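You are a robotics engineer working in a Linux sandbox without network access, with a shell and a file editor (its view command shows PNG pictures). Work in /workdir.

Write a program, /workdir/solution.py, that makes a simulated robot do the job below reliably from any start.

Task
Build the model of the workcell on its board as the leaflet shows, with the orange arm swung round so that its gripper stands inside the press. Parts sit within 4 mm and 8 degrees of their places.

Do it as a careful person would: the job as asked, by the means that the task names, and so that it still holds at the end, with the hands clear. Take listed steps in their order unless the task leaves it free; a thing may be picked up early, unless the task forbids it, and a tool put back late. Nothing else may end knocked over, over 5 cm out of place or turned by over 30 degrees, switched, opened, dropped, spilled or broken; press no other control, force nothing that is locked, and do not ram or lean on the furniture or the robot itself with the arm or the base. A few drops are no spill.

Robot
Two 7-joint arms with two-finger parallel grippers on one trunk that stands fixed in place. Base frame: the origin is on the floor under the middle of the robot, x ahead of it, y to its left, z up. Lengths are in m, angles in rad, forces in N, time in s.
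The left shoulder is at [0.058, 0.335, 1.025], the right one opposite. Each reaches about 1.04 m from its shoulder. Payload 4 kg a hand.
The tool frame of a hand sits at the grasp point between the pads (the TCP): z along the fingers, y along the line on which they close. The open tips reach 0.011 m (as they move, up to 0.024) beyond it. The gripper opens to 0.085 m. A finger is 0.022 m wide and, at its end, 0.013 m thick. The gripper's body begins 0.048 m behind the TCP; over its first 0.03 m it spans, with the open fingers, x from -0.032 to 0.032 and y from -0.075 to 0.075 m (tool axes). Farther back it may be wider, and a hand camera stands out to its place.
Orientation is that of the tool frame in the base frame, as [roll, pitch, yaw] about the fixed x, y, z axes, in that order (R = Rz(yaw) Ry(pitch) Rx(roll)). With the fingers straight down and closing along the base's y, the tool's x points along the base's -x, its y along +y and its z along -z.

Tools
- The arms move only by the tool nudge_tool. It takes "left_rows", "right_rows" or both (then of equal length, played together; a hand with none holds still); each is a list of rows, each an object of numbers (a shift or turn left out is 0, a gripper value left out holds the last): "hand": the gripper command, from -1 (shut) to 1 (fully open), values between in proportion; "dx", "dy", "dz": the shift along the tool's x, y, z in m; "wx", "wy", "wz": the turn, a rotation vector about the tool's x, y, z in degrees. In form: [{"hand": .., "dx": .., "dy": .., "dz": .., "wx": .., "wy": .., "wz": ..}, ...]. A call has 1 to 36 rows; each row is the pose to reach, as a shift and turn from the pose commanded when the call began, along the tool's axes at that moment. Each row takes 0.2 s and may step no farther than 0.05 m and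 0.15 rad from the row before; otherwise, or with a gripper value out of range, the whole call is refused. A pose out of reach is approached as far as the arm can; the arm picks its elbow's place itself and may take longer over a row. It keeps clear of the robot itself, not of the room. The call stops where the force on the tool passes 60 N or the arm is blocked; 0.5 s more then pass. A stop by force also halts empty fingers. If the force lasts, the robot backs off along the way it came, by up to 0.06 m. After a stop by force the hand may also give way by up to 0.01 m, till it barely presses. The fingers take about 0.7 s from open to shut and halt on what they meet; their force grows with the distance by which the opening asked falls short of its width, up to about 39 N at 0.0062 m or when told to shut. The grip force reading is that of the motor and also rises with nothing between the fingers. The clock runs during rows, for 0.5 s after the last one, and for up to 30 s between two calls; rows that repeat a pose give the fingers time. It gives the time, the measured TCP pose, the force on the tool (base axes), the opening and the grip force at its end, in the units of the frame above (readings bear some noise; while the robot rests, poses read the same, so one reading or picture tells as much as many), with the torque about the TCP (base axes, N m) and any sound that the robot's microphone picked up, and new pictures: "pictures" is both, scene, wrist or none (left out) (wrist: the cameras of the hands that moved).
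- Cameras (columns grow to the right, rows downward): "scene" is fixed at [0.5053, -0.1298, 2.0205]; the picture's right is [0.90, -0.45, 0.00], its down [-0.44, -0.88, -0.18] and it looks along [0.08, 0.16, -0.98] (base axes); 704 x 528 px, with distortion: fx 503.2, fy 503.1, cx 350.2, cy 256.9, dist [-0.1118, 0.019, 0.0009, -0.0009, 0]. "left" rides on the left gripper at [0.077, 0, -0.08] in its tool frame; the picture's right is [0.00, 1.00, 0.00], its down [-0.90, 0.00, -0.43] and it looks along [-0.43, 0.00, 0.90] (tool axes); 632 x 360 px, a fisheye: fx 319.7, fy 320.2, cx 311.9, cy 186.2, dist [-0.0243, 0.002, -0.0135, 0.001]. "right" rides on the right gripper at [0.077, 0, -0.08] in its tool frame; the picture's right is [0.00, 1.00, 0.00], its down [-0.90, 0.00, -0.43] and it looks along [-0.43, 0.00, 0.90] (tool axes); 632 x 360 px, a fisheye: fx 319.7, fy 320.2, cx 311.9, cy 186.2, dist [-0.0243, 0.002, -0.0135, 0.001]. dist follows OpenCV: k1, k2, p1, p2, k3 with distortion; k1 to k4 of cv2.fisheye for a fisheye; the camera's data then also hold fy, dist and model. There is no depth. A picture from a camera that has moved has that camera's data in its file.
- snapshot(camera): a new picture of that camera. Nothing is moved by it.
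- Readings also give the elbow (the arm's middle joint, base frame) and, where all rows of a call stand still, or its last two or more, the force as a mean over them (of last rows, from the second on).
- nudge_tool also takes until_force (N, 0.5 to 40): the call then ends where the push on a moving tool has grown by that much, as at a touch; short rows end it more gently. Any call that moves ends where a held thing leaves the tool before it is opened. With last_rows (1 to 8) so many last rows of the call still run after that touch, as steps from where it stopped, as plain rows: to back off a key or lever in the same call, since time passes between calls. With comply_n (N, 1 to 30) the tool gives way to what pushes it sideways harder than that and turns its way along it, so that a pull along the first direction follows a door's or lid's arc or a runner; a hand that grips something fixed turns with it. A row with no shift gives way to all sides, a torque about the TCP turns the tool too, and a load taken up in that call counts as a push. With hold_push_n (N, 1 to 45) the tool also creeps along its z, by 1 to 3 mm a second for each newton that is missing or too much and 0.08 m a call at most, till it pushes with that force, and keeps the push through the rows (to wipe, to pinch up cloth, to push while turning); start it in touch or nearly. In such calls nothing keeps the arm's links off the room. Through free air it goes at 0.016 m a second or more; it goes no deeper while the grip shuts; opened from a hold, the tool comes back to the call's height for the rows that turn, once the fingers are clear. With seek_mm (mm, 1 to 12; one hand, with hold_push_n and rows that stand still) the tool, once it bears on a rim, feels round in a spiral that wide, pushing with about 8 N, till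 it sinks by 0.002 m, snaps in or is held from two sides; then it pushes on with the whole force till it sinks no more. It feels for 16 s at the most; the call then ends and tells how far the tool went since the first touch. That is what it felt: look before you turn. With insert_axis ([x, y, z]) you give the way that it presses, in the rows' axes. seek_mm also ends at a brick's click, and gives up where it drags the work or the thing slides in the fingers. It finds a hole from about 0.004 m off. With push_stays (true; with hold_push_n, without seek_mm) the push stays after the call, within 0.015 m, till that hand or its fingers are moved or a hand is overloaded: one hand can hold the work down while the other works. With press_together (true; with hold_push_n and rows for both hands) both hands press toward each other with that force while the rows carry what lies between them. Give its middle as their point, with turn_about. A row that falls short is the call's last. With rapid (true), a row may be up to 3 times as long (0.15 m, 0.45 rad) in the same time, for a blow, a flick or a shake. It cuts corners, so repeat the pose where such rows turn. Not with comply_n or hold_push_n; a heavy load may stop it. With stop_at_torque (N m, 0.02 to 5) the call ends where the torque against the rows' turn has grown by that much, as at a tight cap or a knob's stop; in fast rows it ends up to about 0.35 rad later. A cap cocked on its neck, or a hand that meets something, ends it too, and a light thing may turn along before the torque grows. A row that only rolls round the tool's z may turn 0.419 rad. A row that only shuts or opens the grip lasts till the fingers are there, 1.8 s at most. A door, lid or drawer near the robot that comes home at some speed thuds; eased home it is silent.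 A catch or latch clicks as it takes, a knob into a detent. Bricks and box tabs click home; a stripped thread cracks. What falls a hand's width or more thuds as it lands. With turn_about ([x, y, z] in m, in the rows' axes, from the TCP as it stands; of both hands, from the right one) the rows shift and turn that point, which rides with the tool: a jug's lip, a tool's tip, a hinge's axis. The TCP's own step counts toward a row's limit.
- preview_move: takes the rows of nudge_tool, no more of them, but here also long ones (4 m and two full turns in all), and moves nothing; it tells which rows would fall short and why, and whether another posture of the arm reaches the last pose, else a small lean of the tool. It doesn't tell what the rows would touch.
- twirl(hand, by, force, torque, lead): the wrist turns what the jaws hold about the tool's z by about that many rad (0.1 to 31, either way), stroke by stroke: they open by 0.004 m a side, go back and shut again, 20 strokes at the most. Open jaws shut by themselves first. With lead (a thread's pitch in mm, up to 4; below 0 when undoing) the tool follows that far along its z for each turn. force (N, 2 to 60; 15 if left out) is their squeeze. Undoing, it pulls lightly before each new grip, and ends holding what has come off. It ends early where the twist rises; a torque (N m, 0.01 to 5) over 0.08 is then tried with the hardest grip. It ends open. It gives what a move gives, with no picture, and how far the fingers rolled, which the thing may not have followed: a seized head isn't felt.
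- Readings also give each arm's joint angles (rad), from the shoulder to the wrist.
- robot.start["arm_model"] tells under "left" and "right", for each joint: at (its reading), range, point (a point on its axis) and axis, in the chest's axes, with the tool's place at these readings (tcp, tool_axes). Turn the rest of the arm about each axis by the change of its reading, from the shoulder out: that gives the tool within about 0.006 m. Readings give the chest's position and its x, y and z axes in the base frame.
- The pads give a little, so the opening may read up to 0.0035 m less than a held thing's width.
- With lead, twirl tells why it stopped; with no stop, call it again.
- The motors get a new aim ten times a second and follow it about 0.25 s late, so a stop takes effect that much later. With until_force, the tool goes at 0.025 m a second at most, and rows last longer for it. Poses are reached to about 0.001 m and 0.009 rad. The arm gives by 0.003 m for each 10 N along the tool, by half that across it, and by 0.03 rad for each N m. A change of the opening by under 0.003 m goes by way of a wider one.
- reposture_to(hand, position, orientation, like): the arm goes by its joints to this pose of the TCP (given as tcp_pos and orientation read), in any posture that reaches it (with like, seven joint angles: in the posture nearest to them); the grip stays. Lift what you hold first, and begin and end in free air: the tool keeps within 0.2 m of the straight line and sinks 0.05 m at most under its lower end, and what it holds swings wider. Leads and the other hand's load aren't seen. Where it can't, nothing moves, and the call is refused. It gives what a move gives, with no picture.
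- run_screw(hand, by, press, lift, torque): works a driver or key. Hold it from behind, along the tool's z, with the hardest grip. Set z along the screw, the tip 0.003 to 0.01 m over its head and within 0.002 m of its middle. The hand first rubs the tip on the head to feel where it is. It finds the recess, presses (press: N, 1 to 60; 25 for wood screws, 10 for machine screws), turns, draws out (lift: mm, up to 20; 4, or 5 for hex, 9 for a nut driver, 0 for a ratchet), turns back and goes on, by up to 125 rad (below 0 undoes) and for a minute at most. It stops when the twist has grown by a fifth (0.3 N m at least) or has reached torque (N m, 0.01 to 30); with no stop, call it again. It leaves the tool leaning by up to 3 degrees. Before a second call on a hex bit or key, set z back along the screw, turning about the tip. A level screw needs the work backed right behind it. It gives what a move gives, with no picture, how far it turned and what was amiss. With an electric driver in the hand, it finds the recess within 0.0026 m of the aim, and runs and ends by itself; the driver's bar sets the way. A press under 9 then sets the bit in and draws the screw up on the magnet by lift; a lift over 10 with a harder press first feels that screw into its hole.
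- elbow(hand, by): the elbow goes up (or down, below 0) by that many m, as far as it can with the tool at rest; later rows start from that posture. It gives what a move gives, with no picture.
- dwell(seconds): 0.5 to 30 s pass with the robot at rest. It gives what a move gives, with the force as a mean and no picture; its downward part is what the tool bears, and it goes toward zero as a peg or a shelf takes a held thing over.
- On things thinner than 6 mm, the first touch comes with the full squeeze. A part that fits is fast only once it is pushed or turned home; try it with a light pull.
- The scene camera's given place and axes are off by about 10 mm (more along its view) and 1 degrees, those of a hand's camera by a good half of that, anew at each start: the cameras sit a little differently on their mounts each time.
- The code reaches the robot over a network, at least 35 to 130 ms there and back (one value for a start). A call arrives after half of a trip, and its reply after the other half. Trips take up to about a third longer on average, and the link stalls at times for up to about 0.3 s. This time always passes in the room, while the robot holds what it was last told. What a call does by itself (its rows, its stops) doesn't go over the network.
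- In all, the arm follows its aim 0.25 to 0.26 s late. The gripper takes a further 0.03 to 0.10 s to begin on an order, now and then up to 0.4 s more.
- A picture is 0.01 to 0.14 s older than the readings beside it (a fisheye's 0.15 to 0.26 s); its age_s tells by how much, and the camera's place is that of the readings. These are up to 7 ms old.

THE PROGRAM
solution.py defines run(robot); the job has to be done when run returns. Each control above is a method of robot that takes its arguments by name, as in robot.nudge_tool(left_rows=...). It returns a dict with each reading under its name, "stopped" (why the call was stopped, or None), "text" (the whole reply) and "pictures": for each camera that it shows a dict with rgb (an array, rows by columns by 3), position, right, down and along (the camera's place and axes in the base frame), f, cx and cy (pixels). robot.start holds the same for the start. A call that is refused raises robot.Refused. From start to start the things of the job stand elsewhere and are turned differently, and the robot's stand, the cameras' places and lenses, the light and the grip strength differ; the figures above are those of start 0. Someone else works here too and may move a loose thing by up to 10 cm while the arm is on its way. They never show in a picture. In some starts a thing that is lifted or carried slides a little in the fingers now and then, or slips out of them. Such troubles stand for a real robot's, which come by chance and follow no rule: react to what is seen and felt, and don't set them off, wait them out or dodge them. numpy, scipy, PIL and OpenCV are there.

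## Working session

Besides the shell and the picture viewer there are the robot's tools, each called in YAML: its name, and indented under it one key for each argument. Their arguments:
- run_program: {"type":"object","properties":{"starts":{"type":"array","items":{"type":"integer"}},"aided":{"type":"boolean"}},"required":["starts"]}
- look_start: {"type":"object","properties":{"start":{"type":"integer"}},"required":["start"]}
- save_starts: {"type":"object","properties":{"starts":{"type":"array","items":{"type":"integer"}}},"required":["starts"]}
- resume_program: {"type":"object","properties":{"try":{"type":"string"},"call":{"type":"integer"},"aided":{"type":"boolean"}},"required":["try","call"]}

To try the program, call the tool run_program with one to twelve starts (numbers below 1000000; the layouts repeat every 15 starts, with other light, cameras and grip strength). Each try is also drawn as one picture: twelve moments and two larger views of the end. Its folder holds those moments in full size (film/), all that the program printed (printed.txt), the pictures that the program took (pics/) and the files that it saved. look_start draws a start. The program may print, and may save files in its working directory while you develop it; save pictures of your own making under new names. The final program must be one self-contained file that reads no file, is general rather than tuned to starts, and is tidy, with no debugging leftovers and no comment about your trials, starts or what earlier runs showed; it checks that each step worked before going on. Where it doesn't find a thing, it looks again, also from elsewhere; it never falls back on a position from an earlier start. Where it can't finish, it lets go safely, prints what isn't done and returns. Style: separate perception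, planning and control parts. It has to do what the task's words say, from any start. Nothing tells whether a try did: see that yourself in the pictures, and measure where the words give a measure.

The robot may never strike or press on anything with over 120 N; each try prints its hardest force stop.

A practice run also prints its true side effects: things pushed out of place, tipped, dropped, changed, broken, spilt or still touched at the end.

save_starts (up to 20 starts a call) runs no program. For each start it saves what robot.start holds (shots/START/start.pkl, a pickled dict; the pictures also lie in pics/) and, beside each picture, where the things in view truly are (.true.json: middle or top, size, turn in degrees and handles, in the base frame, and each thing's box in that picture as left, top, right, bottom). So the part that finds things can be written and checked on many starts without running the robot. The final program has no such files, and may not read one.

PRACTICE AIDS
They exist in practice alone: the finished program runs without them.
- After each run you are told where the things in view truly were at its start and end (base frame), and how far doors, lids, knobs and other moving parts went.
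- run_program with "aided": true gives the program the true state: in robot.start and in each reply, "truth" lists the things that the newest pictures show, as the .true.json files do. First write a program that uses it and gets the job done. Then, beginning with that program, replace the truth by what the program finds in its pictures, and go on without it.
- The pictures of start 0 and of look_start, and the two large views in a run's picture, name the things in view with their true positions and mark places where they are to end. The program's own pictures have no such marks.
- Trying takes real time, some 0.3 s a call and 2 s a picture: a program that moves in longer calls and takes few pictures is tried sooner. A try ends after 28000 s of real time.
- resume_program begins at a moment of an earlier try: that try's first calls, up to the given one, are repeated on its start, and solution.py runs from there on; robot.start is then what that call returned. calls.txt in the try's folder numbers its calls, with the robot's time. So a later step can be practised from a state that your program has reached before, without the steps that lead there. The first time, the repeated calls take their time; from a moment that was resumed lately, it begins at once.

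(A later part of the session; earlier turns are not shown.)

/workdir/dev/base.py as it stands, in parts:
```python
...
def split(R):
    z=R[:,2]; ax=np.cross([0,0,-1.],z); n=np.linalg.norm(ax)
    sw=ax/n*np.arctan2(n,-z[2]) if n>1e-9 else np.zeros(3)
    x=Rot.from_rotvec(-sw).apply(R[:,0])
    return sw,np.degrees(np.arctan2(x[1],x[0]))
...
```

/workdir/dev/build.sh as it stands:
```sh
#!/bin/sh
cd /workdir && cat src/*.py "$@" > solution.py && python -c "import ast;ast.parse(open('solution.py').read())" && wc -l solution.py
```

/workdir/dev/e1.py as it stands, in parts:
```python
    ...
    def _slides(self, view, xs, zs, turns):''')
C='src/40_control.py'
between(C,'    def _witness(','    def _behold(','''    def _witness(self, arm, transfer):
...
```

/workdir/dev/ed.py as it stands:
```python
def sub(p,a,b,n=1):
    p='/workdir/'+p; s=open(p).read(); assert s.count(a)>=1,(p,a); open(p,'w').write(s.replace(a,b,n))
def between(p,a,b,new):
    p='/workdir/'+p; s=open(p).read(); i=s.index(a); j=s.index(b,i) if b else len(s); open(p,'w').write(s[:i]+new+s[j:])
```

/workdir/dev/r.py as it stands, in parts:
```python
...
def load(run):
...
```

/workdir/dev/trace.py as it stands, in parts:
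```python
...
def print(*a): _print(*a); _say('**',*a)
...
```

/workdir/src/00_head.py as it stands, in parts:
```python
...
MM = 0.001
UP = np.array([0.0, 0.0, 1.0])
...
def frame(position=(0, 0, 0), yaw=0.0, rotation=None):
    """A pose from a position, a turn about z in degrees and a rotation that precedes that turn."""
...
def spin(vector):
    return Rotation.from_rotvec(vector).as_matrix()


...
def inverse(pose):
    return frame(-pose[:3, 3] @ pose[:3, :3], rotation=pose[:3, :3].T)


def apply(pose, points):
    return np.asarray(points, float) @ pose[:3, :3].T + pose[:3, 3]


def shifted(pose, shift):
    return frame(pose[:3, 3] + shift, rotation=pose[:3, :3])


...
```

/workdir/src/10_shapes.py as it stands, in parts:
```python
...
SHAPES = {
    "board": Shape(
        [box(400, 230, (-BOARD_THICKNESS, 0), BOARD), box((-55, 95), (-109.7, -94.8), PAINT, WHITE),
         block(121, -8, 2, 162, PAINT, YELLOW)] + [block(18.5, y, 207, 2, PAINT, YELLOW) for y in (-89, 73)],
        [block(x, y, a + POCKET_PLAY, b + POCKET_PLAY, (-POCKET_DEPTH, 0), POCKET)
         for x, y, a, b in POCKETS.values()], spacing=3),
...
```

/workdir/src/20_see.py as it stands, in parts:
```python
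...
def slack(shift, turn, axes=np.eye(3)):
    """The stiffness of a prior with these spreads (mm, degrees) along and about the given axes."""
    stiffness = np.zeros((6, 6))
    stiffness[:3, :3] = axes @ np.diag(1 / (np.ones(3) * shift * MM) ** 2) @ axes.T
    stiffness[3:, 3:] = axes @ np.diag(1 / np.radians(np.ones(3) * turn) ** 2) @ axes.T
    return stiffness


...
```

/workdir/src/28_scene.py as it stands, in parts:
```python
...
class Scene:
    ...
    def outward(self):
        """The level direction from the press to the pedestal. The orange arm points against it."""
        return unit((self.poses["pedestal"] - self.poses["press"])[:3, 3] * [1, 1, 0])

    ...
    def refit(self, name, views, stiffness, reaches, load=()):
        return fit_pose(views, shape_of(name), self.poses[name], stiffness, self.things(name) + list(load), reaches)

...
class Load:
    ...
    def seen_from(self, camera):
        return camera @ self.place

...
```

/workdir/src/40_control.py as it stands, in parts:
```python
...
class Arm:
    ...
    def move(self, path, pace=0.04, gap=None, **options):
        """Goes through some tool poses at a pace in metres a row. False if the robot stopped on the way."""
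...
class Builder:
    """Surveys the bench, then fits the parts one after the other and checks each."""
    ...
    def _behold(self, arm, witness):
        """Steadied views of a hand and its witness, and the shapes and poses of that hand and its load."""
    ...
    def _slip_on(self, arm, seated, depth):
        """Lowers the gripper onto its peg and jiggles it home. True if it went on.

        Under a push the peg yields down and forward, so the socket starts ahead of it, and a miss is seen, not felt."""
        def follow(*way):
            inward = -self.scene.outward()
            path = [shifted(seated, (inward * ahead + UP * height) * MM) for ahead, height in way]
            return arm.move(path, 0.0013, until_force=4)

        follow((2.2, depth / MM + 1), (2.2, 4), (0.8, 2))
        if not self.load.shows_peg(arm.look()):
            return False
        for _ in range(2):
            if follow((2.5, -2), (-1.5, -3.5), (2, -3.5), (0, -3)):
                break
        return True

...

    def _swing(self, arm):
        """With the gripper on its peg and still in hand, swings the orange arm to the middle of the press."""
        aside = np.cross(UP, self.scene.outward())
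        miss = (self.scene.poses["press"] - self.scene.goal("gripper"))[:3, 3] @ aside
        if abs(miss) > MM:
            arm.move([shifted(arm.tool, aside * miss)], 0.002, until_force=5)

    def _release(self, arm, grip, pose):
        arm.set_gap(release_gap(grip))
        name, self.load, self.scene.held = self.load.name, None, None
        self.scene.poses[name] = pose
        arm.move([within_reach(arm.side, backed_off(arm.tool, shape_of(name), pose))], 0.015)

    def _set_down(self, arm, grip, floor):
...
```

```bash
cd /workdir/dev && cat > g1.py <<'EOF'
from r import *
import glob,os
N={'orange model arm':'arm','orange model forearm':'forearm','model gripper':'gripper','model pedestal':'pedestal'}
for f in sorted(glob.glob('/workdir/runs/02[2-9]*/log.pkl')+glob.glob('/workdir/runs/03*/log.pkl')):
    run=f.split('/')[-2]
    try: D=pickle.load(open(f,'rb'))
    except Exception as e: continue
    T={}
    for d in D['views'][-4:]:
        for t in d['truth'] or ():
            if t['name'] in N: T[N[t['name']]]=t
    if len(T)<4 or T['gripper']['centre'][2]<0.81: continue
    P={n:frame(t['centre'],t['yaw'],spin([0,-np.radians(t['tilt']),0]))@frame(-SHAPES[n].middle) for n,t in T.items()}
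    rel=inverse(P['forearm']@frame((-.093,0,.0042)))@P['gripper']
    rel2=inverse(P['arm']@frame((-.015,0,.0576)))@P['forearm']
    est=D['views'][-1]['poses']
    e=inverse(est['forearm']@frame((-.093,0,.0042)))@est['gripper']
    m=SHAPES['gripper'].middle
    print(run,'grip',np.array(T['gripper']['centre'])*1e3,'tilts',[T[n]['tilt'] for n in ('pedestal','arm','forearm','gripper')],'origin',(rel[:3,3]*1e3).round(1),'middle',((apply(rel,m)-m)*1e3).round(1),'est',(e[:3,3]*1e3).round(1),'fore',(rel2[:3,3]*1e3).round(1))
EOF
python g1.py; grep -h "shows_peg True" ../runs/02[5-8]*/trace.txt | cut -c14-
```

```text
027_start64 grip [641. 218. 828.] tilts [0, 2, 4, 5] origin [-0.1  1.   0.7] middle [-0.2  1.   0.1] est [ 0.3  0.3 -1. ] fore [1.1 0.  0.5]
027_start65 grip [641. 218. 828.] tilts [0, 2, 4, 5] origin [-0.1  0.   0.7] middle [-0.2  0.   0.1] est [ 0.5  0.1 -1.1] fore [1.1 1.  0.5]
027_start66 grip [639. 218. 828.] tilts [0, 2, 4, 5] origin [-0.1  0.   0.7] middle [-0.2  0.   0.1] est [ 0.4 -0.5 -1.1] fore [ 1.1 -1.   0.5]
027_start67 grip [640. 218. 828.] tilts [0, 2, 4, 5] origin [-0.1  0.   0.7] middle [-0.2  0.   0.1] est [ 0.3  0.5 -1.3] fore [1.1 0.  0.5]
027_start68 grip [639. 219. 828.] tilts [0, 2, 4, 5] origin [-0.1 -1.   0.7] middle [-0.2 -1.   0.1] est [ 0.3 -0.2 -1.1] fore [0.1 0.  0.6]
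027_start69 grip [641. 219. 828.] tilts [0, 2, 4, 5] origin [-0.1 -0.6  0.7] middle [-0.2 -0.   0.1] est [ 0.   0.2 -1.5] fore [0.1 1.  0.6]
027_start70 grip [640. 218. 828.] tilts [0, 2, 4, 5] origin [-0.1 -1.   0.7] middle [-0.2 -1.   0.1] est [ 0.6 -0.3 -1. ] fore [1.1 1.  0.5]
028_start71 grip [642. 219. 828.] tilts [0, 2, 4, 5] origin [-0.1 -0.5  0.7] middle [-0.2 -0.5  0.1] est [ 0.7  0.1 -1. ] fore [1.1 0.3 0.5]
028_start72 grip [636. 218. 828.] tilts [0, 1, 3, 5] origin [-0.1 -0.5 -1.2] middle [-0.3 -0.5 -2.4] est [ 0.6  0.1 -0.8] fore [ 0.6 -1.1  0.6]
028_start73 grip [640. 218. 828.] tilts [0, 2, 4, 5] origin [-0.1  0.   0.7] middle [-0.2  0.   0.1] est [ 0.4 -0.1 -1.1] fore [1.1 0.  0.5]
028_start74 grip [639. 219. 830.] tilts [0, 2, 4, 8] origin [0.3 0.  4.5] middle [-0.1 -0.   2.1] est [0.4 0.1 0.4] fore [ 0.1 -1.   0.6]
028_start75 grip [641. 218. 828.] tilts [0, 2, 4, 5] origin [-0.1  0.   0.7] middle [-0.2  0.   0.1] est [ 0.6  0.  -0.8] fore [1.1 1.  0.5]
028_start76 grip [641. 219. 828.] tilts [0, 2, 4, 5] origin [-0.1  0.   0.7] middle [-0.2  0.   0.1] est [ 0.3 -0.1 -1. ] fore [0.1 1.  0.6]
028_start77 grip [640. 218. 828.] tilts [0, 2, 4, 5] origin [-0.1  0.4  0.7] middle [-0.2  1.   0.1] est [ 0.4  0.2 -1.1] fore [ 0.1 -1.   0.6]
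 shows_peg True true rel [ 0.11 -0.93  3.15] 3
shows_peg True true rel [0.14 0.07 4.15] 3
shows_peg True true rel [0.11 1.   5.49] 4
shows_peg True true rel [-0.88 -1.09  6.56] 4
 shows_peg True true rel [0.25 1.13 8.49] 4
shows_peg True true rel [0.1  0.54 4.55] 3
shows_peg True true rel [0.18 0.   6.49] 4
shows_peg True true rel [0.16 1.   5.09] 4
shows_peg True true rel [0.18 0.   6.49] 4
shows_peg True true rel [-0.89  0.05  5.56] 4
shows_peg True true rel [0.09 0.   5.96] 3
shows_peg True true rel [0.05 0.   3.55] 3
shows_peg True true rel [ 0.03 -0.47  3.56] 3
shows_peg True true rel [-0.66  0.    9.95] 4
shows_peg True true rel [-0.79  0.    6.6 ] 3
 shows_peg True true rel [0.28 0.07 5.28] 4
shows_peg True true rel [-0.68 -0.05  8.55] 4
```

```bash
cd /workdir && for r in runs/027* runs/028*; do echo -n "$(basename $r) "; awk '/check forearm True/ && !g {f=$0} /PLAN gripper/ {g=1} / measure / {m=$0} /seated tool/ {s=$0} /shows_peg True/ {sub(/.*ERR/,"",f); sub(/.*ERR/,"",m); sub(/.*tool/,"",s); p=$0; sub(/.*rel/,"",p); getline; c=$0; sub(/.*\} /,"",c); sub(/ F.*/,"",c); print "F" f, "| G" m, "| seat" s, "end", c, "rel" p; exit}' $r/trace.txt | sed 's/  */ /g'; done; cat dev/subset.py
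```

```text
027_start64 F [ 0.3 0.12 -0.26] tilt 2.8/3 | G [-0.41 0.22 -1.77] tilt 2.7/3 | seat [635.88 176.28 855.98] end [637.3 177.7 853.8] rel [-0.88 -1.09 6.56] 4
027_start65 F [0.81 0.74 2.07] tilt 2.4/3 | G [-0.07 -0.55 -1.32] tilt 2.6/3 | seat [643.96 175.63 860.39] end [644.7 175.9 857.5] rel [0.25 1.13 8.49] 4
027_start66 F [0.12 0.98 1.57] tilt 2.8/2 | G [ 0.41 0.62 -0.8 ] tilt 3.0/3 | seat [638.1 170.01 859.42] end [637.7 170.6 857. ] rel [0.1 0.54 4.55] 3
027_start67 F [ 0.03 0.63 -0.81] tilt 2.8/2 | G [-0.63 -0.28 -2.39] tilt 2.9/3 | seat [640.19 174.36 856.99] end [640.7 174.1 855.6] rel [0.18 0. 6.49] 4
027_start68 F [ 0.1 -0.24 0.54] tilt 3.8/3 | G [-0.43 -0.46 -1.33] tilt 3.6/3 | seat [639.64 173.57 855.58] end [638.5 173.7 852.1] rel [0.16 1. 5.09] 4
027_start69 F [0.36 0.13 0.41] tilt 2.7/3 | G [-0.21 -0.09 -1.17] tilt 2.6/3 | seat [640.29 176.88 858.24] end [642.1 177.5 854.5] rel [0.18 0. 6.49] 4
027_start70 F [-0.25 0.28 0.45] tilt 3.6/3 | G [-0.27 -0.2 -1.24] tilt 3.3/3 | seat [641.98 172.47 854.09] end [643.1 171.9 851.2] rel [-0.89 0.05 5.56] 4
028_start71 F [-0.35 0.16 0.99] tilt 2.5/2 | G [ 0.08 -0.86 -2.58] tilt 2.3/2 | seat [641.82 175.84 858.42] end [642.5 175. 856.7] rel [0.09 0. 5.96] 3
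028_start72 F [-0.12 -0.02 -0.31] tilt 2.9/3 | G [-0.7 -0.31 -1.66] tilt 3.0/3 | seat [638.88 175.67 856.13] end [637.4 175.8 855.3] rel [0.05 0. 3.55] 3
028_start73 F [ 0.62 -0.45 -0.34] tilt 2.7/3 | G [ 0.31 -1.06 -1.17] tilt 2.6/3 | seat [641.73 173.58 853.92] end [642.1 172.7 850.9] rel [ 0.03 -0.47 3.56] 3
028_start74 F [0.06 0.64 1.93] tilt 1.9/3 | G [ 0.01 -1.35 -2.66] tilt 2.0/2 | seat [639.45 175.33 859.9 ] end [639.3 173.7 858.2] rel [-0.66 0. 9.95] 4
028_start75 F [0.38 1.83 2.08] tilt 2.8/2 | G [ 0.55 0.03 -1.12] tilt 2.8/3 | seat [641.55 173.24 857.22] end [641. 174.4 854.1] rel [-0.79 0. 6.6 ] 3
028_start76 F [ 0.7 1.99 -0.21] tilt 3.7/3 | G [ 0.95 0.56 -1.09] tilt 4.0/6 | seat [642.1 177.44 854.53] end [643.3 177.9 853.3] rel [0.28 0.07 5.28] 4
028_start77 F [ 1.3 -0.07 1.22] tilt 2.5/3 | G [ 1.21 -0.91 -1.13] tilt 2.6/3 | seat [638.82 174.27 860.44] end [638.3 175.7 856.6] rel [-0.68 -0.05 8.55] 4

_und=Builder.undone
Builder.undone=lambda s:[n for n in _und(s) if n in ('press','pedestal','arm','forearm','gripper')]
```

```bash
cd /workdir/dev && cat > e3.py <<'EOF'
from ed import *
sub('src/40_control.py','''follow((2.5, -2), (-1.5, -3.5), (2, -3.5), (0, -3))''','''follow((2.5, -2), (-1.5, -4), (3, -5.5), (-1, -5.5), (2, -5.5), (0, -4))''')
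between('src/40_control.py','    def _swing(self, arm):','    def _release(','''    def _swing(self, arm):
        """With the gripper on its peg and still in hand, swings the orange arm to the middle of the press."""
        shape, aside = self.load.shape, np.cross(UP, self.scene.outward())
        for _ in range(2):
            views, _ = self._behold(arm, None)
            pose = self.load.seen_from(views[0].pose)
            press = self.scene.refit("press", views, slack(0.7, 0.2), (4, 2, 2), [(shape, pose)]).pose
            miss = (press[:3, 3] - apply(pose, shape.middle)) @ aside
            if abs(miss) < 1.5 * MM:
                return
            arm.move([shifted(arm.tool, aside * miss)], 0.002, until_force=5)

''')
EOF
python e3.py && cat > zerr.py <<'EOF'

_so=Builder._slip_on
def _slip(s,arm,seated,depth):
    e=[2,-2,-3][int(abs(arm.robot.start['left_tcp_pos'][0])*1e4+abs(arm.robot.start['right_tcp_pos'][1])*1e4)%3]
    print('z error',e); return _so(s,arm,shifted(seated,UP*e*MM),depth)
Builder._slip_on=_slip
EOF
cd .. && dev/build.sh dev/trace.py dev/subset.py dev/zerr.py
```

```text
2303 solution.py
```

run_program:
  starts: [74,72,77,65,71,73,75]
  aided: true

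```text
start 74: the program ran to its end; ended at 674 s after 330 calls; force stops 0; side effects: none; picture: runs/029_start74/film.png
truly, at the start (base frame, m): model press middle [0.735, 0.374, 0.8], turned -64.0 degrees; model press crown middle [0.627, 0.522, 0.75], turned -86.0 degrees; model cabinet middle [0.57, 0.351, 0.76], turned -80.0 degrees; model vat middle [0.761, 0.487, 0.789], turned -103.0 degrees; model conveyor middle [0.662, -0.352, 0.767], turned -79.0 degrees; model fence middle [0.901, 0.372, 0.79], turned -124.0 degrees; model fence middle [0.815, -0.154, 0.79], turned -93.0 degrees; model pedestal middle [0.593, -0.147, 0.761], turned -91.0 degrees; orange model arm middle [0.596, -0.251, 0.777], turned -66.0 degrees; orange model forearm middle [0.709, -0.225, 0.748], turned -95.0 degrees; model gripper middle [0.764, -0.204, 0.746], turned -88.0 degrees; layout board middle [0.685, 0.11, 0.747], turned -90.0 degrees
truly, at the end (base frame, m): model press middle [0.64, 0.238, 0.806], turned -90.0 degrees; model press crown middle [0.627, 0.522, 0.75], turned -86.0 degrees; model cabinet middle [0.57, 0.351, 0.76], turned -80.0 degrees; model vat middle [0.761, 0.487, 0.789], turned -103.0 degrees; model conveyor middle [0.662, -0.352, 0.767], turned -79.0 degrees; model fence middle [0.901, 0.372, 0.79], turned -124.0 degrees; model fence middle [0.815, -0.154, 0.79], turned -93.0 degrees; model pedestal middle [0.64, 0.075, 0.767], turned -90.0 degrees; orange model arm middle [0.64, 0.078, 0.806], turned -91.0 degrees; orange model forearm middle [0.641, 0.13, 0.832], turned -91.0 degrees; model gripper middle [0.641, 0.218, 0.828], turned -90.0 degrees
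press SLID [ -0.43  -0.67 -20.66  -0.15  -0.49   0.39]
press: it is not in the hand as it was
pedestal: not where it was: arm
forearm: stopped in row 14 (right hand): the held thing left the tool; the commanded pose is now the measured one
z error -3
The model is built.
cpu 346 MB 457

start 72: the program ran to its end; ended at 465 s after 227 calls; force stops 0; side effects: none; picture: runs/029_start72/film.png
truly, at the start (base frame, m): model press middle [0.725, 0.401, 0.8], turned -68.0 degrees; model press crown middle [0.611, 0.516, 0.75], turned -115.0 degrees; model cabinet middle [0.593, 0.405, 0.76], turned -124.0 degrees; model vat middle [0.727, 0.545, 0.789], turned -83.0 degrees; model conveyor middle [0.631, -0.332, 0.767], turned -94.0 degrees; model fence middle [0.84, 0.286, 0.79], turned -87.0 degrees; model fence middle [0.855, -0.16, 0.79], turned -63.0 degrees; model pedestal middle [0.591, -0.163, 0.761], turned -95.0 degrees; orange model arm middle [0.597, -0.237, 0.777], turned -101.0 degrees; orange model forearm middle [0.683, -0.173, 0.748], turned -113.0 degrees; model gripper middle [0.776, -0.218, 0.746], turned -67.0 degrees; layout board middle [0.685, 0.11, 0.747], turned -90.0 degrees
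truly, at the end (base frame, m): model press middle [0.64, 0.238, 0.806], turned -90.0 degrees; model press crown middle [0.611, 0.516, 0.75], turned -115.0 degrees; model cabinet middle [0.593, 0.405, 0.76], turned -124.0 degrees; model vat middle [0.727, 0.545, 0.789], turned -83.0 degrees; model conveyor middle [0.631, -0.332, 0.767], turned -94.0 degrees; model fence middle [0.84, 0.286, 0.79], turned -87.0 degrees; model fence middle [0.855, -0.16, 0.79], turned -63.0 degrees; model pedestal middle [0.64, 0.075, 0.767], turned -90.0 degrees; orange model arm middle [0.64, 0.078, 0.806], turned -90.0 degrees; orange model forearm middle [0.639, 0.131, 0.832], turned -90.0 degrees; model gripper middle [0.639, 0.219, 0.828], turned -90.0 degrees
gripper: stopped in row 1 (right hand): the held thing left the tool; the commanded pose is now the measured one
z error -3
The model is built.
cpu 218 MB 459

start 77: the program ran to its end; ended at 405 s after 228 calls; force stops 0; side effects: none; picture: runs/029_start77/film.png
truly, at the start (base frame, m): model press middle [0.731, 0.418, 0.8], turned -93.0 degrees; model press crown middle [0.628, 0.517, 0.75], turned -82.0 degrees; model cabinet middle [0.57, 0.387, 0.76], turned -105.0 degrees; model vat middle [0.75, 0.532, 0.789], turned -104.0 degrees; model conveyor middle [0.669, -0.353, 0.767], turned -98.0 degrees; model fence middle [0.843, 0.444, 0.79], turned -103.0 degrees; model fence middle [0.813, -0.158, 0.79], turned -90.0 degrees; model pedestal middle [0.605, -0.161, 0.761], turned -55.0 degrees; orange model arm middle [0.606, -0.25, 0.777], turned -88.0 degrees; orange model forearm middle [0.692, -0.178, 0.748], turned -96.0 degrees; model gripper middle [0.755, -0.186, 0.746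], turned -92.0 degrees
truly, at the end (base frame, m): model press middle [0.64, 0.238, 0.806], turned -90.0 degrees; model press crown middle [0.628, 0.517, 0.75], turned -82.0 degrees; model cabinet middle [0.57, 0.387, 0.76], turned -105.0 degrees; model vat middle [0.75, 0.532, 0.789], turned -104.0 degrees; model conveyor middle [0.669, -0.353, 0.767], turned -98.0 degrees; model fence middle [0.843, 0.444, 0.79], turned -103.0 degrees; model fence middle [0.813, -0.158, 0.79], turned -90.0 degrees; model pedestal middle [0.64, 0.075, 0.767], turned -90.0 degrees; orange model arm middle [0.64, 0.078, 0.806], turned -91.0 degrees; orange model forearm middle [0.64, 0.13, 0.832], turned -91.0 degrees; model gripper middle [0.641, 0.218, 0.828], turned -90.0 degrees
z error 2
The model is built.
cpu 154 MB 458

start 65: the program ran to its end; ended at 410 s after 210 calls; force stops 0; side effects: none; picture: runs/029_start65/film.png
truly, at the start (base frame, m): model press middle [0.736, 0.357, 0.8], turned -97.0 degrees; model press crown middle [0.618, 0.523, 0.75], turned -72.0 degrees; model cabinet middle [0.609, 0.382, 0.76], turned -97.0 degrees; model vat middle [0.751, 0.459, 0.789], turned -86.0 degrees; model conveyor middle [0.654, -0.339, 0.767], turned -64.0 degrees; model fence middle [0.844, 0.285, 0.79], turned -117.0 degrees; model fence middle [0.835, -0.152, 0.79], turned -115.0 degrees; model pedestal middle [0.573, -0.146, 0.761], turned -82.0 degrees; orange model arm middle [0.603, -0.221, 0.777], turned -114.0 degrees; orange model forearm middle [0.678, -0.188, 0.748], turned -114.0 degrees; model gripper middle [0.754, -0.202, 0.746], turned -82.0 degrees
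truly, at the end (base frame, m): model press middle [0.641, 0.238, 0.806], turned -90.0 degrees; model press crown middle [0.618, 0.523, 0.75], turned -72.0 degrees; model cabinet middle [0.609, 0.382, 0.76], turned -97.0 degrees; model vat middle [0.751, 0.459, 0.789], turned -86.0 degrees; model conveyor middle [0.654, -0.339, 0.767], turned -64.0 degrees; model fence middle [0.844, 0.285, 0.79], turned -117.0 degrees; model fence middle [0.835, -0.152, 0.79], turned -115.0 degrees; model pedestal middle [0.64, 0.075, 0.767], turned -90.0 degrees; orange model arm middle [0.64, 0.078, 0.806], turned -90.0 degrees; orange model forearm middle [0.64, 0.13, 0.832], turned -90.0 degrees; model gripper middle [0.64, 0.218, 0.828], turned -90.0 degrees
z error 2
The model is built.
cpu 155 MB 455

start 71: the program ran to its end; ended at 416 s after 215 calls; force stops 0; side effects: none; picture: runs/029_start71/film.png
truly, at the start (base frame, m): model press middle [0.761, 0.39, 0.8], turned -122.0 degrees; model press crown middle [0.627, 0.494, 0.75], turned -104.0 degrees; model cabinet middle [0.647, 0.417, 0.76], turned -94.0 degrees; model vat middle [0.725, 0.484, 0.789], turned -104.0 degrees; model conveyor middle [0.755, -0.341, 0.767], turned -116.0 degrees; model fence middle [0.87, 0.37, 0.79], turned -76.0 degrees; model fence middle [0.837, -0.21, 0.79], turned -91.0 degrees; model pedestal middle [0.569, -0.162, 0.761], turned -88.0 degrees; orange model arm middle [0.63, -0.231, 0.777], turned -100.0 degrees; orange model forearm middle [0.684, -0.174, 0.748], turned -95.0 degrees; model gripper middle [0.765, -0.22, 0.746], turned -63.0 degrees; layout board middle [0.685, 0.11, 0.747], turned -90.0 degrees
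truly, at the end (base frame, m): model press middle [0.64, 0.238, 0.806], turned -90.0 degrees; model press crown middle [0.627, 0.494, 0.75], turned -104.0 degrees; model cabinet middle [0.647, 0.417, 0.76], turned -94.0 degrees; model vat middle [0.725, 0.484, 0.789], turned -104.0 degrees; model conveyor middle [0.755, -0.341, 0.767], turned -116.0 degrees; model fence middle [0.87, 0.37, 0.79], turned -76.0 degrees; model fence middle [0.837, -0.21, 0.79], turned -91.0 degrees; model pedestal middle [0.64, 0.074, 0.767], turned -90.0 degrees; orange model arm middle [0.64, 0.078, 0.806], turned -91.0 degrees; orange model forearm middle [0.64, 0.13, 0.832], turned -91.0 degrees; model gripper middle [0.641, 0.218, 0.828], turned -90.0 degrees
z error 2
The model is built.
cpu 171 MB 454

start 73: the program ran to its end; ended at 370 s after 209 calls; force stops 0; side effects: none; picture: runs/029_start73/film.png
truly, at the start (base frame, m): model press middle [0.708, 0.389, 0.8], turned -73.0 degrees; model press crown middle [0.599, 0.446, 0.75], turned -102.0 degrees; model cabinet middle [0.615, 0.343, 0.76], turned -85.0 degrees; model vat middle [0.707, 0.54, 0.789], turned -81.0 degrees; model conveyor middle [0.759, -0.345, 0.767], turned -59.0 degrees; model fence middle [0.86, 0.422, 0.79], turned -94.0 degrees; model fence middle [0.881, -0.175, 0.79], turned -73.0 degrees; model pedestal middle [0.6, -0.152, 0.761], turned -86.0 degrees; orange model arm middle [0.618, -0.265, 0.777], turned -70.0 degrees; orange model forearm middle [0.691, -0.202, 0.748], turned -102.0 degrees; model gripper middle [0.763, -0.214, 0.746], turned -90.0 degrees; layout board middle [0.685, 0.11, 0.747], turned -90.0 degrees
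truly, at the end (base frame, m): model press middle [0.641, 0.238, 0.806], turned -90.0 degrees; model press crown middle [0.599, 0.446, 0.75], turned -102.0 degrees; model cabinet middle [0.615, 0.343, 0.76], turned -85.0 degrees; model vat middle [0.707, 0.54, 0.789], turned -81.0 degrees; model conveyor middle [0.759, -0.345, 0.767], turned -59.0 degrees; model fence middle [0.86, 0.422, 0.79], turned -94.0 degrees; model fence middle [0.881, -0.175, 0.79], turned -73.0 degrees; model pedestal middle [0.64, 0.075, 0.767], turned -89.0 degrees; orange model arm middle [0.64, 0.078, 0.806], turned -90.0 degrees; orange model forearm middle [0.64, 0.13, 0.832], turned -90.0 degrees; model gripper middle [0.641, 0.218, 0.828], turned -90.0 degrees
z error -3
The model is built.
cpu 146 MB 447

start 75: the program ran to its end; ended at 2157 s after 751 calls; force stops 0; side effects: none; picture: runs/029_start75/film.png
truly, at the start (base frame, m): model press middle [0.74, 0.423, 0.8], turned -82.0 degrees; model press crown middle [0.608, 0.517, 0.75], turned -55.0 degrees; model cabinet middle [0.59, 0.399, 0.76], turned -61.0 degrees; model vat middle [0.739, 0.533, 0.789], turned -76.0 degrees; model conveyor middle [0.635, -0.348, 0.767], turned -105.0 degrees; model fence middle [0.853, 0.43, 0.79], turned -97.0 degrees; model fence middle [0.835, -0.199, 0.79], turned -78.0 degrees; model pedestal middle [0.586, -0.149, 0.761], turned -88.0 degrees; orange model arm middle [0.62, -0.217, 0.777], turned -68.0 degrees; orange model forearm middle [0.689, -0.219, 0.748], turned -74.0 degrees; model gripper middle [0.767, -0.226, 0.746], turned -79.0 degrees
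truly, at the end (base frame, m): model press middle [0.628, 0.235, 0.806], turned -92.0 degrees; model press crown middle [0.608, 0.517, 0.75], turned -55.0 degrees; model cabinet middle [0.59, 0.399, 0.76], turned -61.0 degrees; model vat middle [0.739, 0.533, 0.789], turned -76.0 degrees; model conveyor middle [0.635, -0.348, 0.767], turned -105.0 degrees; model fence middle [0.853, 0.43, 0.79], turned -97.0 degrees; model fence middle [0.835, -0.199, 0.79], turned -78.0 degrees; model pedestal middle [0.621, 0.072, 0.767], turned -92.0 degrees; orange model arm middle [0.621, 0.075, 0.806], turned -91.0 degrees; orange model forearm middle [0.623, 0.128, 0.832], turned -91.0 degrees; model gripper middle [0.625, 0.215, 0.828], turned -91.0 degrees
gripper: not where it was: gripper
z error 2
gripper: it does not show in its place
gripper: no way to grip it was found
gripper: no way to grip it was found
gripper: the arm fell short
gripper: the gripper was not found
reposture left
gripper: no way to grip it was found
gripper: the gripper was not found
Stopped: the gripper could not be fitted
Not fitted: gripper
cpu 3595 MB 458
```

```bash
cd /workdir; sed -n '/z error/,$p' runs/029_start75/trace.txt | grep -v "not steadied" | cut -c1-220 | sed 's/  */ /g' | head -120
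```

```text
[214 415.9] ** z error 2
[215 419.3] call {'until_force': 4} [638.7 180.3 858.1] F [0.4, -0.2, -0.5] M [-0.04, 0.0, 0.03] gap 0.0182 
[217 420.4] shows_peg True true rel [ 0.1 -1. 4.55] 3
[218 424.9] call {'until_force': 4} [638.2 179.2 849.1] F [-0.4, 1.9, 2.2] M [-0.02, 0.0, 0.0] gap 0.0182 
[220 425.9] fit refit _swing press 0.77/223 [ 0.4 0.2 -0.05 0.08 0.06 0.09]
[221 427.2] call {'until_force': 5} [640. 177.6 850.3] F [-0.5, 1.6, 0.5] M [-0.01, 0.01, -0.01] gap 0.0182 
[223 428.3] fit refit _swing press 0.79/224 [0.39 0.07 0.05 0.06 0.08 0.1 ]
[240 457.0] fit check _check forearm 0.86/912 [ 0.07 -2.51 2.11 0.48 0.03 -0.79]
[240 457.0] check forearm False 4 [ 0.02 -1.19 3.29 -2.52 0.02 -0.87] ERR [0.3 0.21 0.61] tilt 3.6/4
[240 457.0] ** gripper: it does not show in its place
[247 471.1] find gripper False 2 cpu 244
[253 483.9] find gripper True 4 cpu 357 [795.91 20.69 769.16] [-0.95 -0.01 -0.31] -84.16010463291418 ERR [ 150.69 -164.37 -63.83] tilt 108.3/5
[264 529.2] find gripper False 7 cpu 415
[296 596.9] find gripper True 14 cpu 669 [965.84 207.24 755.02] [0.96 0.07 0.28] 96.70709785758191 ERR [334.76 -45.28 -72.62] tilt 73.7/5
[307 647.6] find gripper True 7 cpu 715 [972.68 144.73 751.23] [ 0.98 0.19 -0.01] -66.49712789463453 ERR [332.61 -40.37 -69.39] tilt 90.6/5
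[307 647.6] PLAN forearm left w19 s[0. 0. 9.] tw0 lean4>2 h-90>-89 r630>634 final True
[311 684.9] fit refit _take forearm 0.63/335 [-0.82 0.33 0.48 0.04 -0.02 0.2 ]
[312 687.7] call {'until_force': 7} [640. 93.9 854.6] F [0.3, 0.5, 0.3] M [-0.03, 0.0, 0.0] gap 0.0412 
[315 689.8] load forearm 0.64 gap 20.0 [ 0.17 0.98 0.11 0. 0. -0.48] in tool [-0.58 -0.17 27.63]
[320 694.3] fit refit _measure arm 0.43/215 [-0.02 -0.63 -0.01 0.01 -0.01 0.23]
[320 694.3] measure [ 0.35 1.55 31.02 -0.19 0.29 0.2 ] ERR [ 0.93 1.66 -0.05] tilt 1.6/1
[323 697.3] fit refit _measure arm 0.56/196 [-0.01 -0.89 -0.06 0.01 0.01 0.11]
[323 697.3] measure [ 0.13 0.48 20.16 -0.25 0.38 -0.31] ERR [1.03 1.7 0.01] tilt 1.5/1
[323 697.3] seated tool [638.99 89.41 849.94]
[324 700.6] call {'until_force': 4} [637.4 90.4 853.5] F [0.5, 0.6, 1.2] M [-0.02, -0.01, -0.02] gap 0.02 stopped in row 12 (left hand): touch
[325 702.4] call {'hold_push_n': 5} [637.6 90.3 853.5] F [-0.7, -0.5, 3.9] M [-0.04, 0.1, 0.03] gap 0.02 
[329 706.2] fit check _check forearm 0.66/328 [ 0.18 -0.42 1.23 0.07 -0.07 0.34]
[329 706.2] check forearm True 1 [ 0.13 0.9 2.41 -2.92 -0.11 0.25] ERR [ 0.59 1.43 -0.59] tilt 4.0/4
[329 706.2] plan none
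[329 706.2] PLAN drag gripper ('left', array([957.66, 184.79, 807.74]), 38, array([-240., 180., 0.]), 29)
[332 742.3] call {'until_force': 3} [956.2 184.7 797.3] F [-0.1, 0.7, 0.5] M [0.03, 0.0, 0.0] gap 0.0197 
[333 747.3] call {'hold_push_n': 5} [801. 315.6 768.1] F [9.4, -5.3, 6.0] M [-0.18, -0.04, 0.27] gap 0.0199 
[334 750.2] call {'hold_push_n': 5} [719.6 365.9 765.5] F [4.1, -1.2, 6.1] M [-0.17, -0.05, 0.07] gap 0.0198 
[339 755.2] ** board moved [-4.93 2.63 0. 0. 0. 1.57]
[342 758.2] find gripper False 2 cpu 784
[348 768.0] find gripper True 4 cpu 849 [625.26 496.73 763.88] [ 0.54 -0.81 -0.24] -56.38941123048914 ERR [ 3. 264.82 -32.47] tilt 103.8/5
[357 810.4] find gripper False 7 cpu 882
[388 878.9] find gripper True 14 cpu 1115 [1007.45 -29.35 746.88] [0.98 0.17 0.12] -67.9933647436429 ERR [ 377.1 -215.59 -73.14] tilt 83.1/5
[396 925.3] find gripper True 6 cpu 1168 [1013.18 -25.8 748.57] [0.93 0.21 0.32] -62.69063556188493 ERR [ 379.02 -212.87 -69.34] tilt 71.6/5
[396 925.3] plan none
[396 925.3] PLAN drag gripper None
[396 925.3] ** gripper: no way to grip it was found
[403 962.6] find gripper True 2 cpu 1200 [1009.92 -39.26 759.18] [0.96 0.25 0.1 ] -74.13511774277382 ERR [ 377.38 -224.69 -67.35] tilt 84.5/5
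[413 986.8] find gripper True 5 cpu 1260 [1015.52 -41.43 749.28] [0.94 0.29 0.18] -58.987473787405015 ERR [ 380.21 -228.4 -69.53] tilt 79.5/5
[413 986.8] plan none
[413 986.8] PLAN drag gripper None
[413 986.8] ** gripper: no way to grip it was found
[420 1024.4] find gripper True 2 cpu 1291 [995.32 67.44 755.9 ] [-0.97 -0.24 -0.09] 103.84442313375699 ERR [ 367.38 -187.19 -72.59] tilt 95.0/5
[424 1042.6] ** gripper: the arm fell short
[424 1042.6] plan none
[424 1042.6] PLAN drag gripper ('left', array([973.61, 31.92, 787.33]), 55, array([-270., -180., 0.]), 28)
[426 1077.7] call {'until_force': 3} [972.6 31.1 779.1] F [0.1, 0.5, 0.5] M [-0.01, -0.04, -0.04] gap 0.02 
[427 1082.7] call {'hold_push_n': 5} [809.4 -94. 762.7] F [3.2, 1.8, 4.7] M [-0.04, -0.16, 0.1] gap 0.0193 
[428 1085.8] call {'hold_push_n': 5} [ 704.5 -149.9 763. ] F [3.1, 0.2, 6.0] M [0.01, -0.23, 0.01] gap 0.02 
[434 1097.8] ** board moved [-3.77 -2.6 0. 0. 0. -1.18]
[437 1100.8] find gripper True 2 cpu 1339 [776. -29.31 772.77] [1. 0.06 0.04] -82.33749497168574 ERR [ 152.24 -214. -52.31] tilt 87.6/5
[449 1126.7] find gripper False 5 cpu 1394
[456 1169.4] find gripper False 4 cpu 1496
[488 1239.8] find gripper True 14 cpu 1771 [960.51 152.66 772.46] [ 0.97 -0.18 -0.16] -116.79903332593496 ERR [343.07 -34.97 -65.96] tilt 99.4/5
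[498 1288.2] find gripper False 7 cpu 1823
[498 1288.2] ** gripper: the gripper was not found
[506 1331.3] find gripper False 2 cpu 1831
[512 1344.1] find gripper False 4 cpu 1937
[544 1415.3] find gripper True 14 cpu 2167 [1018.5 -31.37 757.68] [-0.87 -0.2 -0.44] -71.44544104749527 ERR [ 378.65 -218.25 -75.94] tilt 116.2/5
[556 1466.2] find gripper True 7 cpu 2214 [990.98 59.57 756.67] [0.96 0.24 0.14] 105.2369149839434 ERR [ 377.43 -190.97 -71.1 ] tilt 82.2/5
[556 1466.2] plan none
[556 1466.2] PLAN drag gripper ('left', array([979.85, 44.34, 793.4 ]), 55, array([-180., -30., 0.]), 19)
[558 1501.3] call {'until_force': 3} [981.4 42. 786.1] F [0.1, -0.4, 0.2] M [0.03, 0.0, 0.03] gap 0.0204 
[559 1505.9] call {'hold_push_n': 5} [803.6 11.9 762.4] F [2.5, -0.1, 4.1] M [0.09, -0.11, -0.06] gap 0.0204 
[562 1514.9] ** reposture left
[569 1524.0] find gripper False 2 cpu 2254
[576 1536.2] find gripper True 4 cpu 2349 [964.57 189.04 760.61] [0.97 0.08 0.24] 80.08477249923028 ERR [343.34 -62.51 -57.49] tilt 76.3/5
[588 1585.5] find gripper True 7 cpu 2403 [976.94 133.5 751.91] [ 0.98 0.21 -0.01] -68.61469912508413 ERR [348. -51.25 -70.67] tilt 90.5/5
[588 1585.5] plan none
[588 1585.5] PLAN drag gripper None
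[588 1585.5] ** gripper: no way to grip it was found
[595 1622.6] find gripper True 2 cpu 2433 [1011.18 -22.66 755.28] [0.97 0.22 0.08] -76.45165374325259 ERR [ 381.53 -207.01 -71.93] tilt 85.6/5
[605 1642.9] find gripper True 5 cpu 2488 [996.47 71.89 760.52] [-0.93 -0.21 -0.29] 105.50282426842209 ERR [ 369.83 -181.77 -67.81] tilt 106.7/5
[605 1642.9] plan none
[605 1642.9] PLAN drag gripper ('left', array([976.53, 36.96, 796.81]), 55, array([-270., -180., 0.]), 28)
[607 1677.5] call {'until_force': 3} [975. 37.5 788.1] F [0.0, 1.0, -0.3] M [0.02, -0.04, 0.0] gap 0.0196 
[608 1682.5] call {'hold_push_n': 5} [811.6 -84.6 762.1] F [2.0, 2.2, 5.7] M [0.04, -0.11, 0.01] gap 0.0196 
[609 1685.7] call {'hold_push_n': 5} [ 704.3 -140.9 761.9] F [3.3, 0.6, 5.0] M [0.03, -0.12, 0.02] gap 0.0201 
[615 1697.2] ** board moved [-7.46 -6.13 0. 0. 0. -2.71]
[618 1700.3] find gripper True 2 cpu 2546 [756.23 48.11 778.13] [ 1. 0.02 -0.04] 90.79608317338294 ERR [ 138.16 -200.88 -49.95] tilt 92.6/5
[630 1727.2] find gripper False 5 cpu 2609
[638 1771.7] find gripper False 4 cpu 2737
[670 1843.9] find gripper True 14 cpu 3037 [993.3 57.25 757.04] [0.96 0.23 0.16] 100.64054755617413 ERR [ 381.93 -189.54 -68.34] tilt 80.7/5
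[678 1889.8] ** board moved [-3.53 1.6 0. 0. 0. 0.01]
[682 1894.4] find gripper False 7 cpu 3085
[682 1894.4] ** gripper: the gripper was not found
[690 1936.8] find gripper True 2 cpu 3091 [754.7 50.51 778.11] [ 1. -0.03 0.01] 87.81595883978005 ERR [ 134.86 -198.79 -49.63] tilt 89.6/5
[701 1961.8] find gripper False 5 cpu 3154
[709 2005.1] find gripper False 4 cpu 3277
[741 2075.4] find gripper True 14 cpu 3533 [986.43 62.02 756.73] [0.93 0.27 0.25] 111.12937026492128 ERR [ 377.41 -183.75 -72.57] tilt 75.4/5
[749 2121.2] find gripper True 6 cpu 3595 [988.72 64.9 745.05] [0.83 0.24 0.5 ] 90.91269807808746 ERR [ 373.78 -181.47 -72.06] tilt 60.1/5
[749 2121.2] ** Stopped: the gripper could not be fitted
[751 2156.8] ** Not fitted: gripper
```

```bash
cd /workdir && for r in runs/029*; do echo "$(basename $r)"; sed -n '/z error/,/check gripper/p' $r/trace.txt | grep -v "fit check" | cut -c13-170 | sed 's/  */ /g' | head -9; done; cat dev/r.py
```

```text
029_start65
** z error 2
 call {'until_force': 4} [639.9 177.7 859.1] F [0.8, 0.3, -0.3] M [-0.03, 0.01, 0.0] gap 0.0181 
 shows_peg True true rel [-0.9 0. 4.61] 3
 call {'until_force': 4} [641.9 175.9 850.2] F [-0.1, 0.9, 2.3] M [0.02, -0.02, 0.03] gap 0.0181 stopped in row 12 (left hand): touch
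 call {'until_force': 4} [640.6 177.2 851.4] F [-0.4, 0.6, 1.5] M [0.01, 0.0, -0.02] gap 0.0181 
 fit refit _swing press 0.71/230 [ 0.61 0.12 -0.19 0.02 0.02 0.02]
check forearm True 4 [-0.86 1.39 1.44 -2.95 -0. 0.08] ERR [-0.34 0.66 0.46] tilt 3.0/4
029_start71
** z error 2
 call {'until_force': 4} [644.7 174.3 860.6] F [0.6, 2.7, 1.3] M [0.11, 0.0, -0.01] gap 0.018 
 shows_peg True true rel [ 0.55 -0.41 11.34] 6
 call {'until_force': 4} [644.5 175.3 855.9] F [0.4, 1.2, 1.8] M [0.03, 0.01, 0.01] gap 0.018 stopped in row 10 (right hand): touch
 call {'until_force': 4} [643.5 175.1 852.8] F [-0.1, 3.8, 2.3] M [0.07, 0.0, -0.04] gap 0.018 
 fit refit _swing press 0.77/309 [ 0.2 -0.21 -0.07 -0.09 0.11 -0.05]
 call {'until_force': 5} [642.1 175. 852.2] F [-0.7, 3.9, 2.7] M [0.09, 0.02, -0.04] gap 0.018 
 fit refit _swing press 0.76/345 [ 0.11 -0.19 0.01 -0.12 0.12 -0.06]
check forearm True 4 [-0.02 1.58 1.76 -3.34 0.02 -0.33] ERR [0.04 0.08 0.59] tilt 3.3/3
029_start72
** z error -3
 call {'until_force': 4} [640.5 176.7 855.9] F [0.0, 0.1, -0.6] M [0.0, -0.01, -0.01] gap 0.0177 
 shows_peg True true rel [-0.11 -0.54 0.56] 3
 call {'until_force': 4} [640.6 174.7 852.2] F [0.2, 1.4, 3.1] M [0.09, -0.04, 0.03] gap 0.0177 stopped in row 8 (right hand): touch
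 call {'until_force': 4} [640.6 174.9 851.9] F [-0.6, 0.1, 1.4] M [-0.06, -0.02, 0.0] gap 0.0177 stopped in row 9 (right hand): touch
 fit refit _swing press 0.79/336 [ 0.06 -0.04 -0.06 0.06 0.22 0.14]
check forearm True 4 [-0.36 1.91 1.3 -3.36 0.08 0.62] ERR [ 0.7 0.32 -0.61] tilt 3.3/4
029_start73
** z error -3
 call {'until_force': 4} [640.1 175.2 854.2] F [-0.1, 0.4, -0.2] M [-0.01, -0.01, -0.03] gap 0.0179 
 shows_peg True true rel [0.89 0. 0.51] 3
 call {'until_force': 4} [642.2 176.1 849.3] F [0.7, 2.7, 2.0] M [0.0, 0.02, -0.06] gap 0.0179 stopped in row 11 (right hand): touch
 call {'until_force': 4} [642.2 176.1 849.3] F [-0.3, 1.0, 2.1] M [-0.07, 0.02, 0.01] gap 0.0179 stopped in row 7 (right hand): touch
 fit refit _swing press 0.73/348 [ 0.41 -0.28 0.1 0.01 0.14 -0.03]
 call {'until_force': 5} [640.4 175.8 848.8] F [0.1, 1.1, 0.3] M [0.01, 0.01, 0.0] gap 0.0179 
 fit refit _swing press 0.73/346 [ 0.44 -0.13 0.19 0.02 0.12 0.04]
check forearm True 4 [-0.53 1.39 1.38 -2.68 0.01 -0.21] ERR [ 0. -0.26 0.31] tilt 2.6/4
029_start74
** z error -3
 call {'until_force': 4} [640.1 178.9 857.9] F [0.7, -0.5, 0.2] M [0.02, -0.01, 0.02] gap 0.0182 
 shows_peg True true rel [-0.86 0. 2.8 ] 3
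 call {'until_force': 4} [638.7 177.9 852.9] F [-0.2, -0.1, -0.2] M [0.03, -0.01, -0.01] gap 0.0182 stopped in row 9 (right hand): touch
 call {'until_force': 4} [641.8 177.9 853.6] F [0.7, 0.6, 0.3] M [0.02, -0.04, -0.01] gap 0.0182 stopped in row 10 (right hand): touch
 fit refit _swing press 0.77/239 [ 0.34 -0.3 -0.31 0.07 0.08 0.01]
check forearm True 4 [-0.08 0.88 1.36 -3.07 0.04 -0.62] ERR [-0.34 0.73 0.47] tilt 3.2/4
029_start75
** z error 2
 call {'until_force': 4} [638.7 180.3 858.1] F [0.4, -0.2, -0.5] M [-0.04, 0.0, 0.03] gap 0.0182 
 shows_peg True true rel [ 0.1 -1. 4.55] 3
 call {'until_force': 4} [638.2 179.2 849.1] F [-0.4, 1.9, 2.2] M [-0.02, 0.0, 0.0] gap 0.0182 
 fit refit _swing press 0.77/223 [ 0.4 0.2 -0.05 0.08 0.06 0.09]
 call {'until_force': 5} [640. 177.6 850.3] F [-0.5, 1.6, 0.5] M [-0.01, 0.01, -0.01] gap 0.0182 
 fit refit _swing press 0.79/224 [0.39 0.07 0.05 0.06 0.08 0.1 ]
check forearm False 4 [ 0.02 -1.19 3.29 -2.52 0.02 -0.87] ERR [0.3 0.21 0.61] tilt 3.6/4
** gripper: it does not show in its place
029_start77
** z error 2
 call {'until_force': 4} [641.8 173.1 864.8] F [-0.9, 0.2, 0.0] M [0.01, -0.01, 0.02] gap 0.0181 
 shows_peg True true rel [-0.84 0.09 8.01] 3
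 call {'until_force': 4} [644.1 172.2 859.5] F [0.1, 1.5, 0.5] M [0.02, 0.0, -0.01] gap 0.0181 
 fit refit _swing press 0.77/305 [ 0.92 0.19 0.3 0.08 0.09 -0.03]
 call {'until_force': 5} [641.1 171.3 859.1] F [0.0, 0.0, -0.2] M [0.0, 0.0, -0.03] gap 0.0181 
 fit refit _swing press 0.80/332 [ 0.81 0.02 0.16 0.1 0.08 -0.01]
check forearm True 4 [-0.45 1.2 1.45 -3.07 -0.04 -0.61] ERR [0.34 0.68 1.04] tilt 3.3/4
from lib import *
def load(run):
    D=pickle.load(open(sorted(glob.glob(f'/workdir/runs/{run}*'))[0]+'/log.pkl','rb')); D['by']={d['n']:d for d in D['views']}
    for d in D['views']:
        if d['rgb'].ndim<3: d['rgb']=cv2.imdecode(d['rgb'],1)[...,::-1].copy()
    B=[d for d in D['views'] if d['poses']][0]['poses']['board']
    for side in SIDES:
        w=wood_colour([view(d) for d in D['views'] if d['side']==side and not d['poses']],B)
        for d in D['views']:
            if d['side']==side: d['wood']=w
    return D
def view(d): return View(dict(rgb=d['rgb'],f=d['f'][0],fy=d['f'][1],cx=d['c'][0],cy=d['c'][1],dist=d['bend']),d['tool'],d['gap'],d['pose'],d.get('wood'))
def show(d,z=1,names=None,lone=True,tag=None):
    v=view(d); items=[(shape_of(n),p) for n,p in (d['poses'] or {}).items() if n not in('board','leaflet') and (names is None or n in names)]
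    if d['load']: items.append((shape_of(d['load'][0]),v.pose@d['load'][1]))
    return overlay(v,items,z=z,crop=False,lone=lone,tag=tag or str(d['n']))
def truth(d,word): return [(t['name'],t['centre'],t['size'],t['yaw'],t['tilt']) for t in d['truth'] or () if word in t['name']]
if __name__=='__main__':
    D=load(sys.argv[1]); pack([show(D['by'][int(n)],z=float(sys.argv[2])) for n in sys.argv[3:]],W=1910)
def tp(d,name):
    t=[t for t in d['truth'] if NAMES.get(t['name'])==name][0]
    return frame(t['centre'],t['yaw'],spin([0,-np.radians(t['tilt']),0]))@frame(-SHAPES[name].middle)
```

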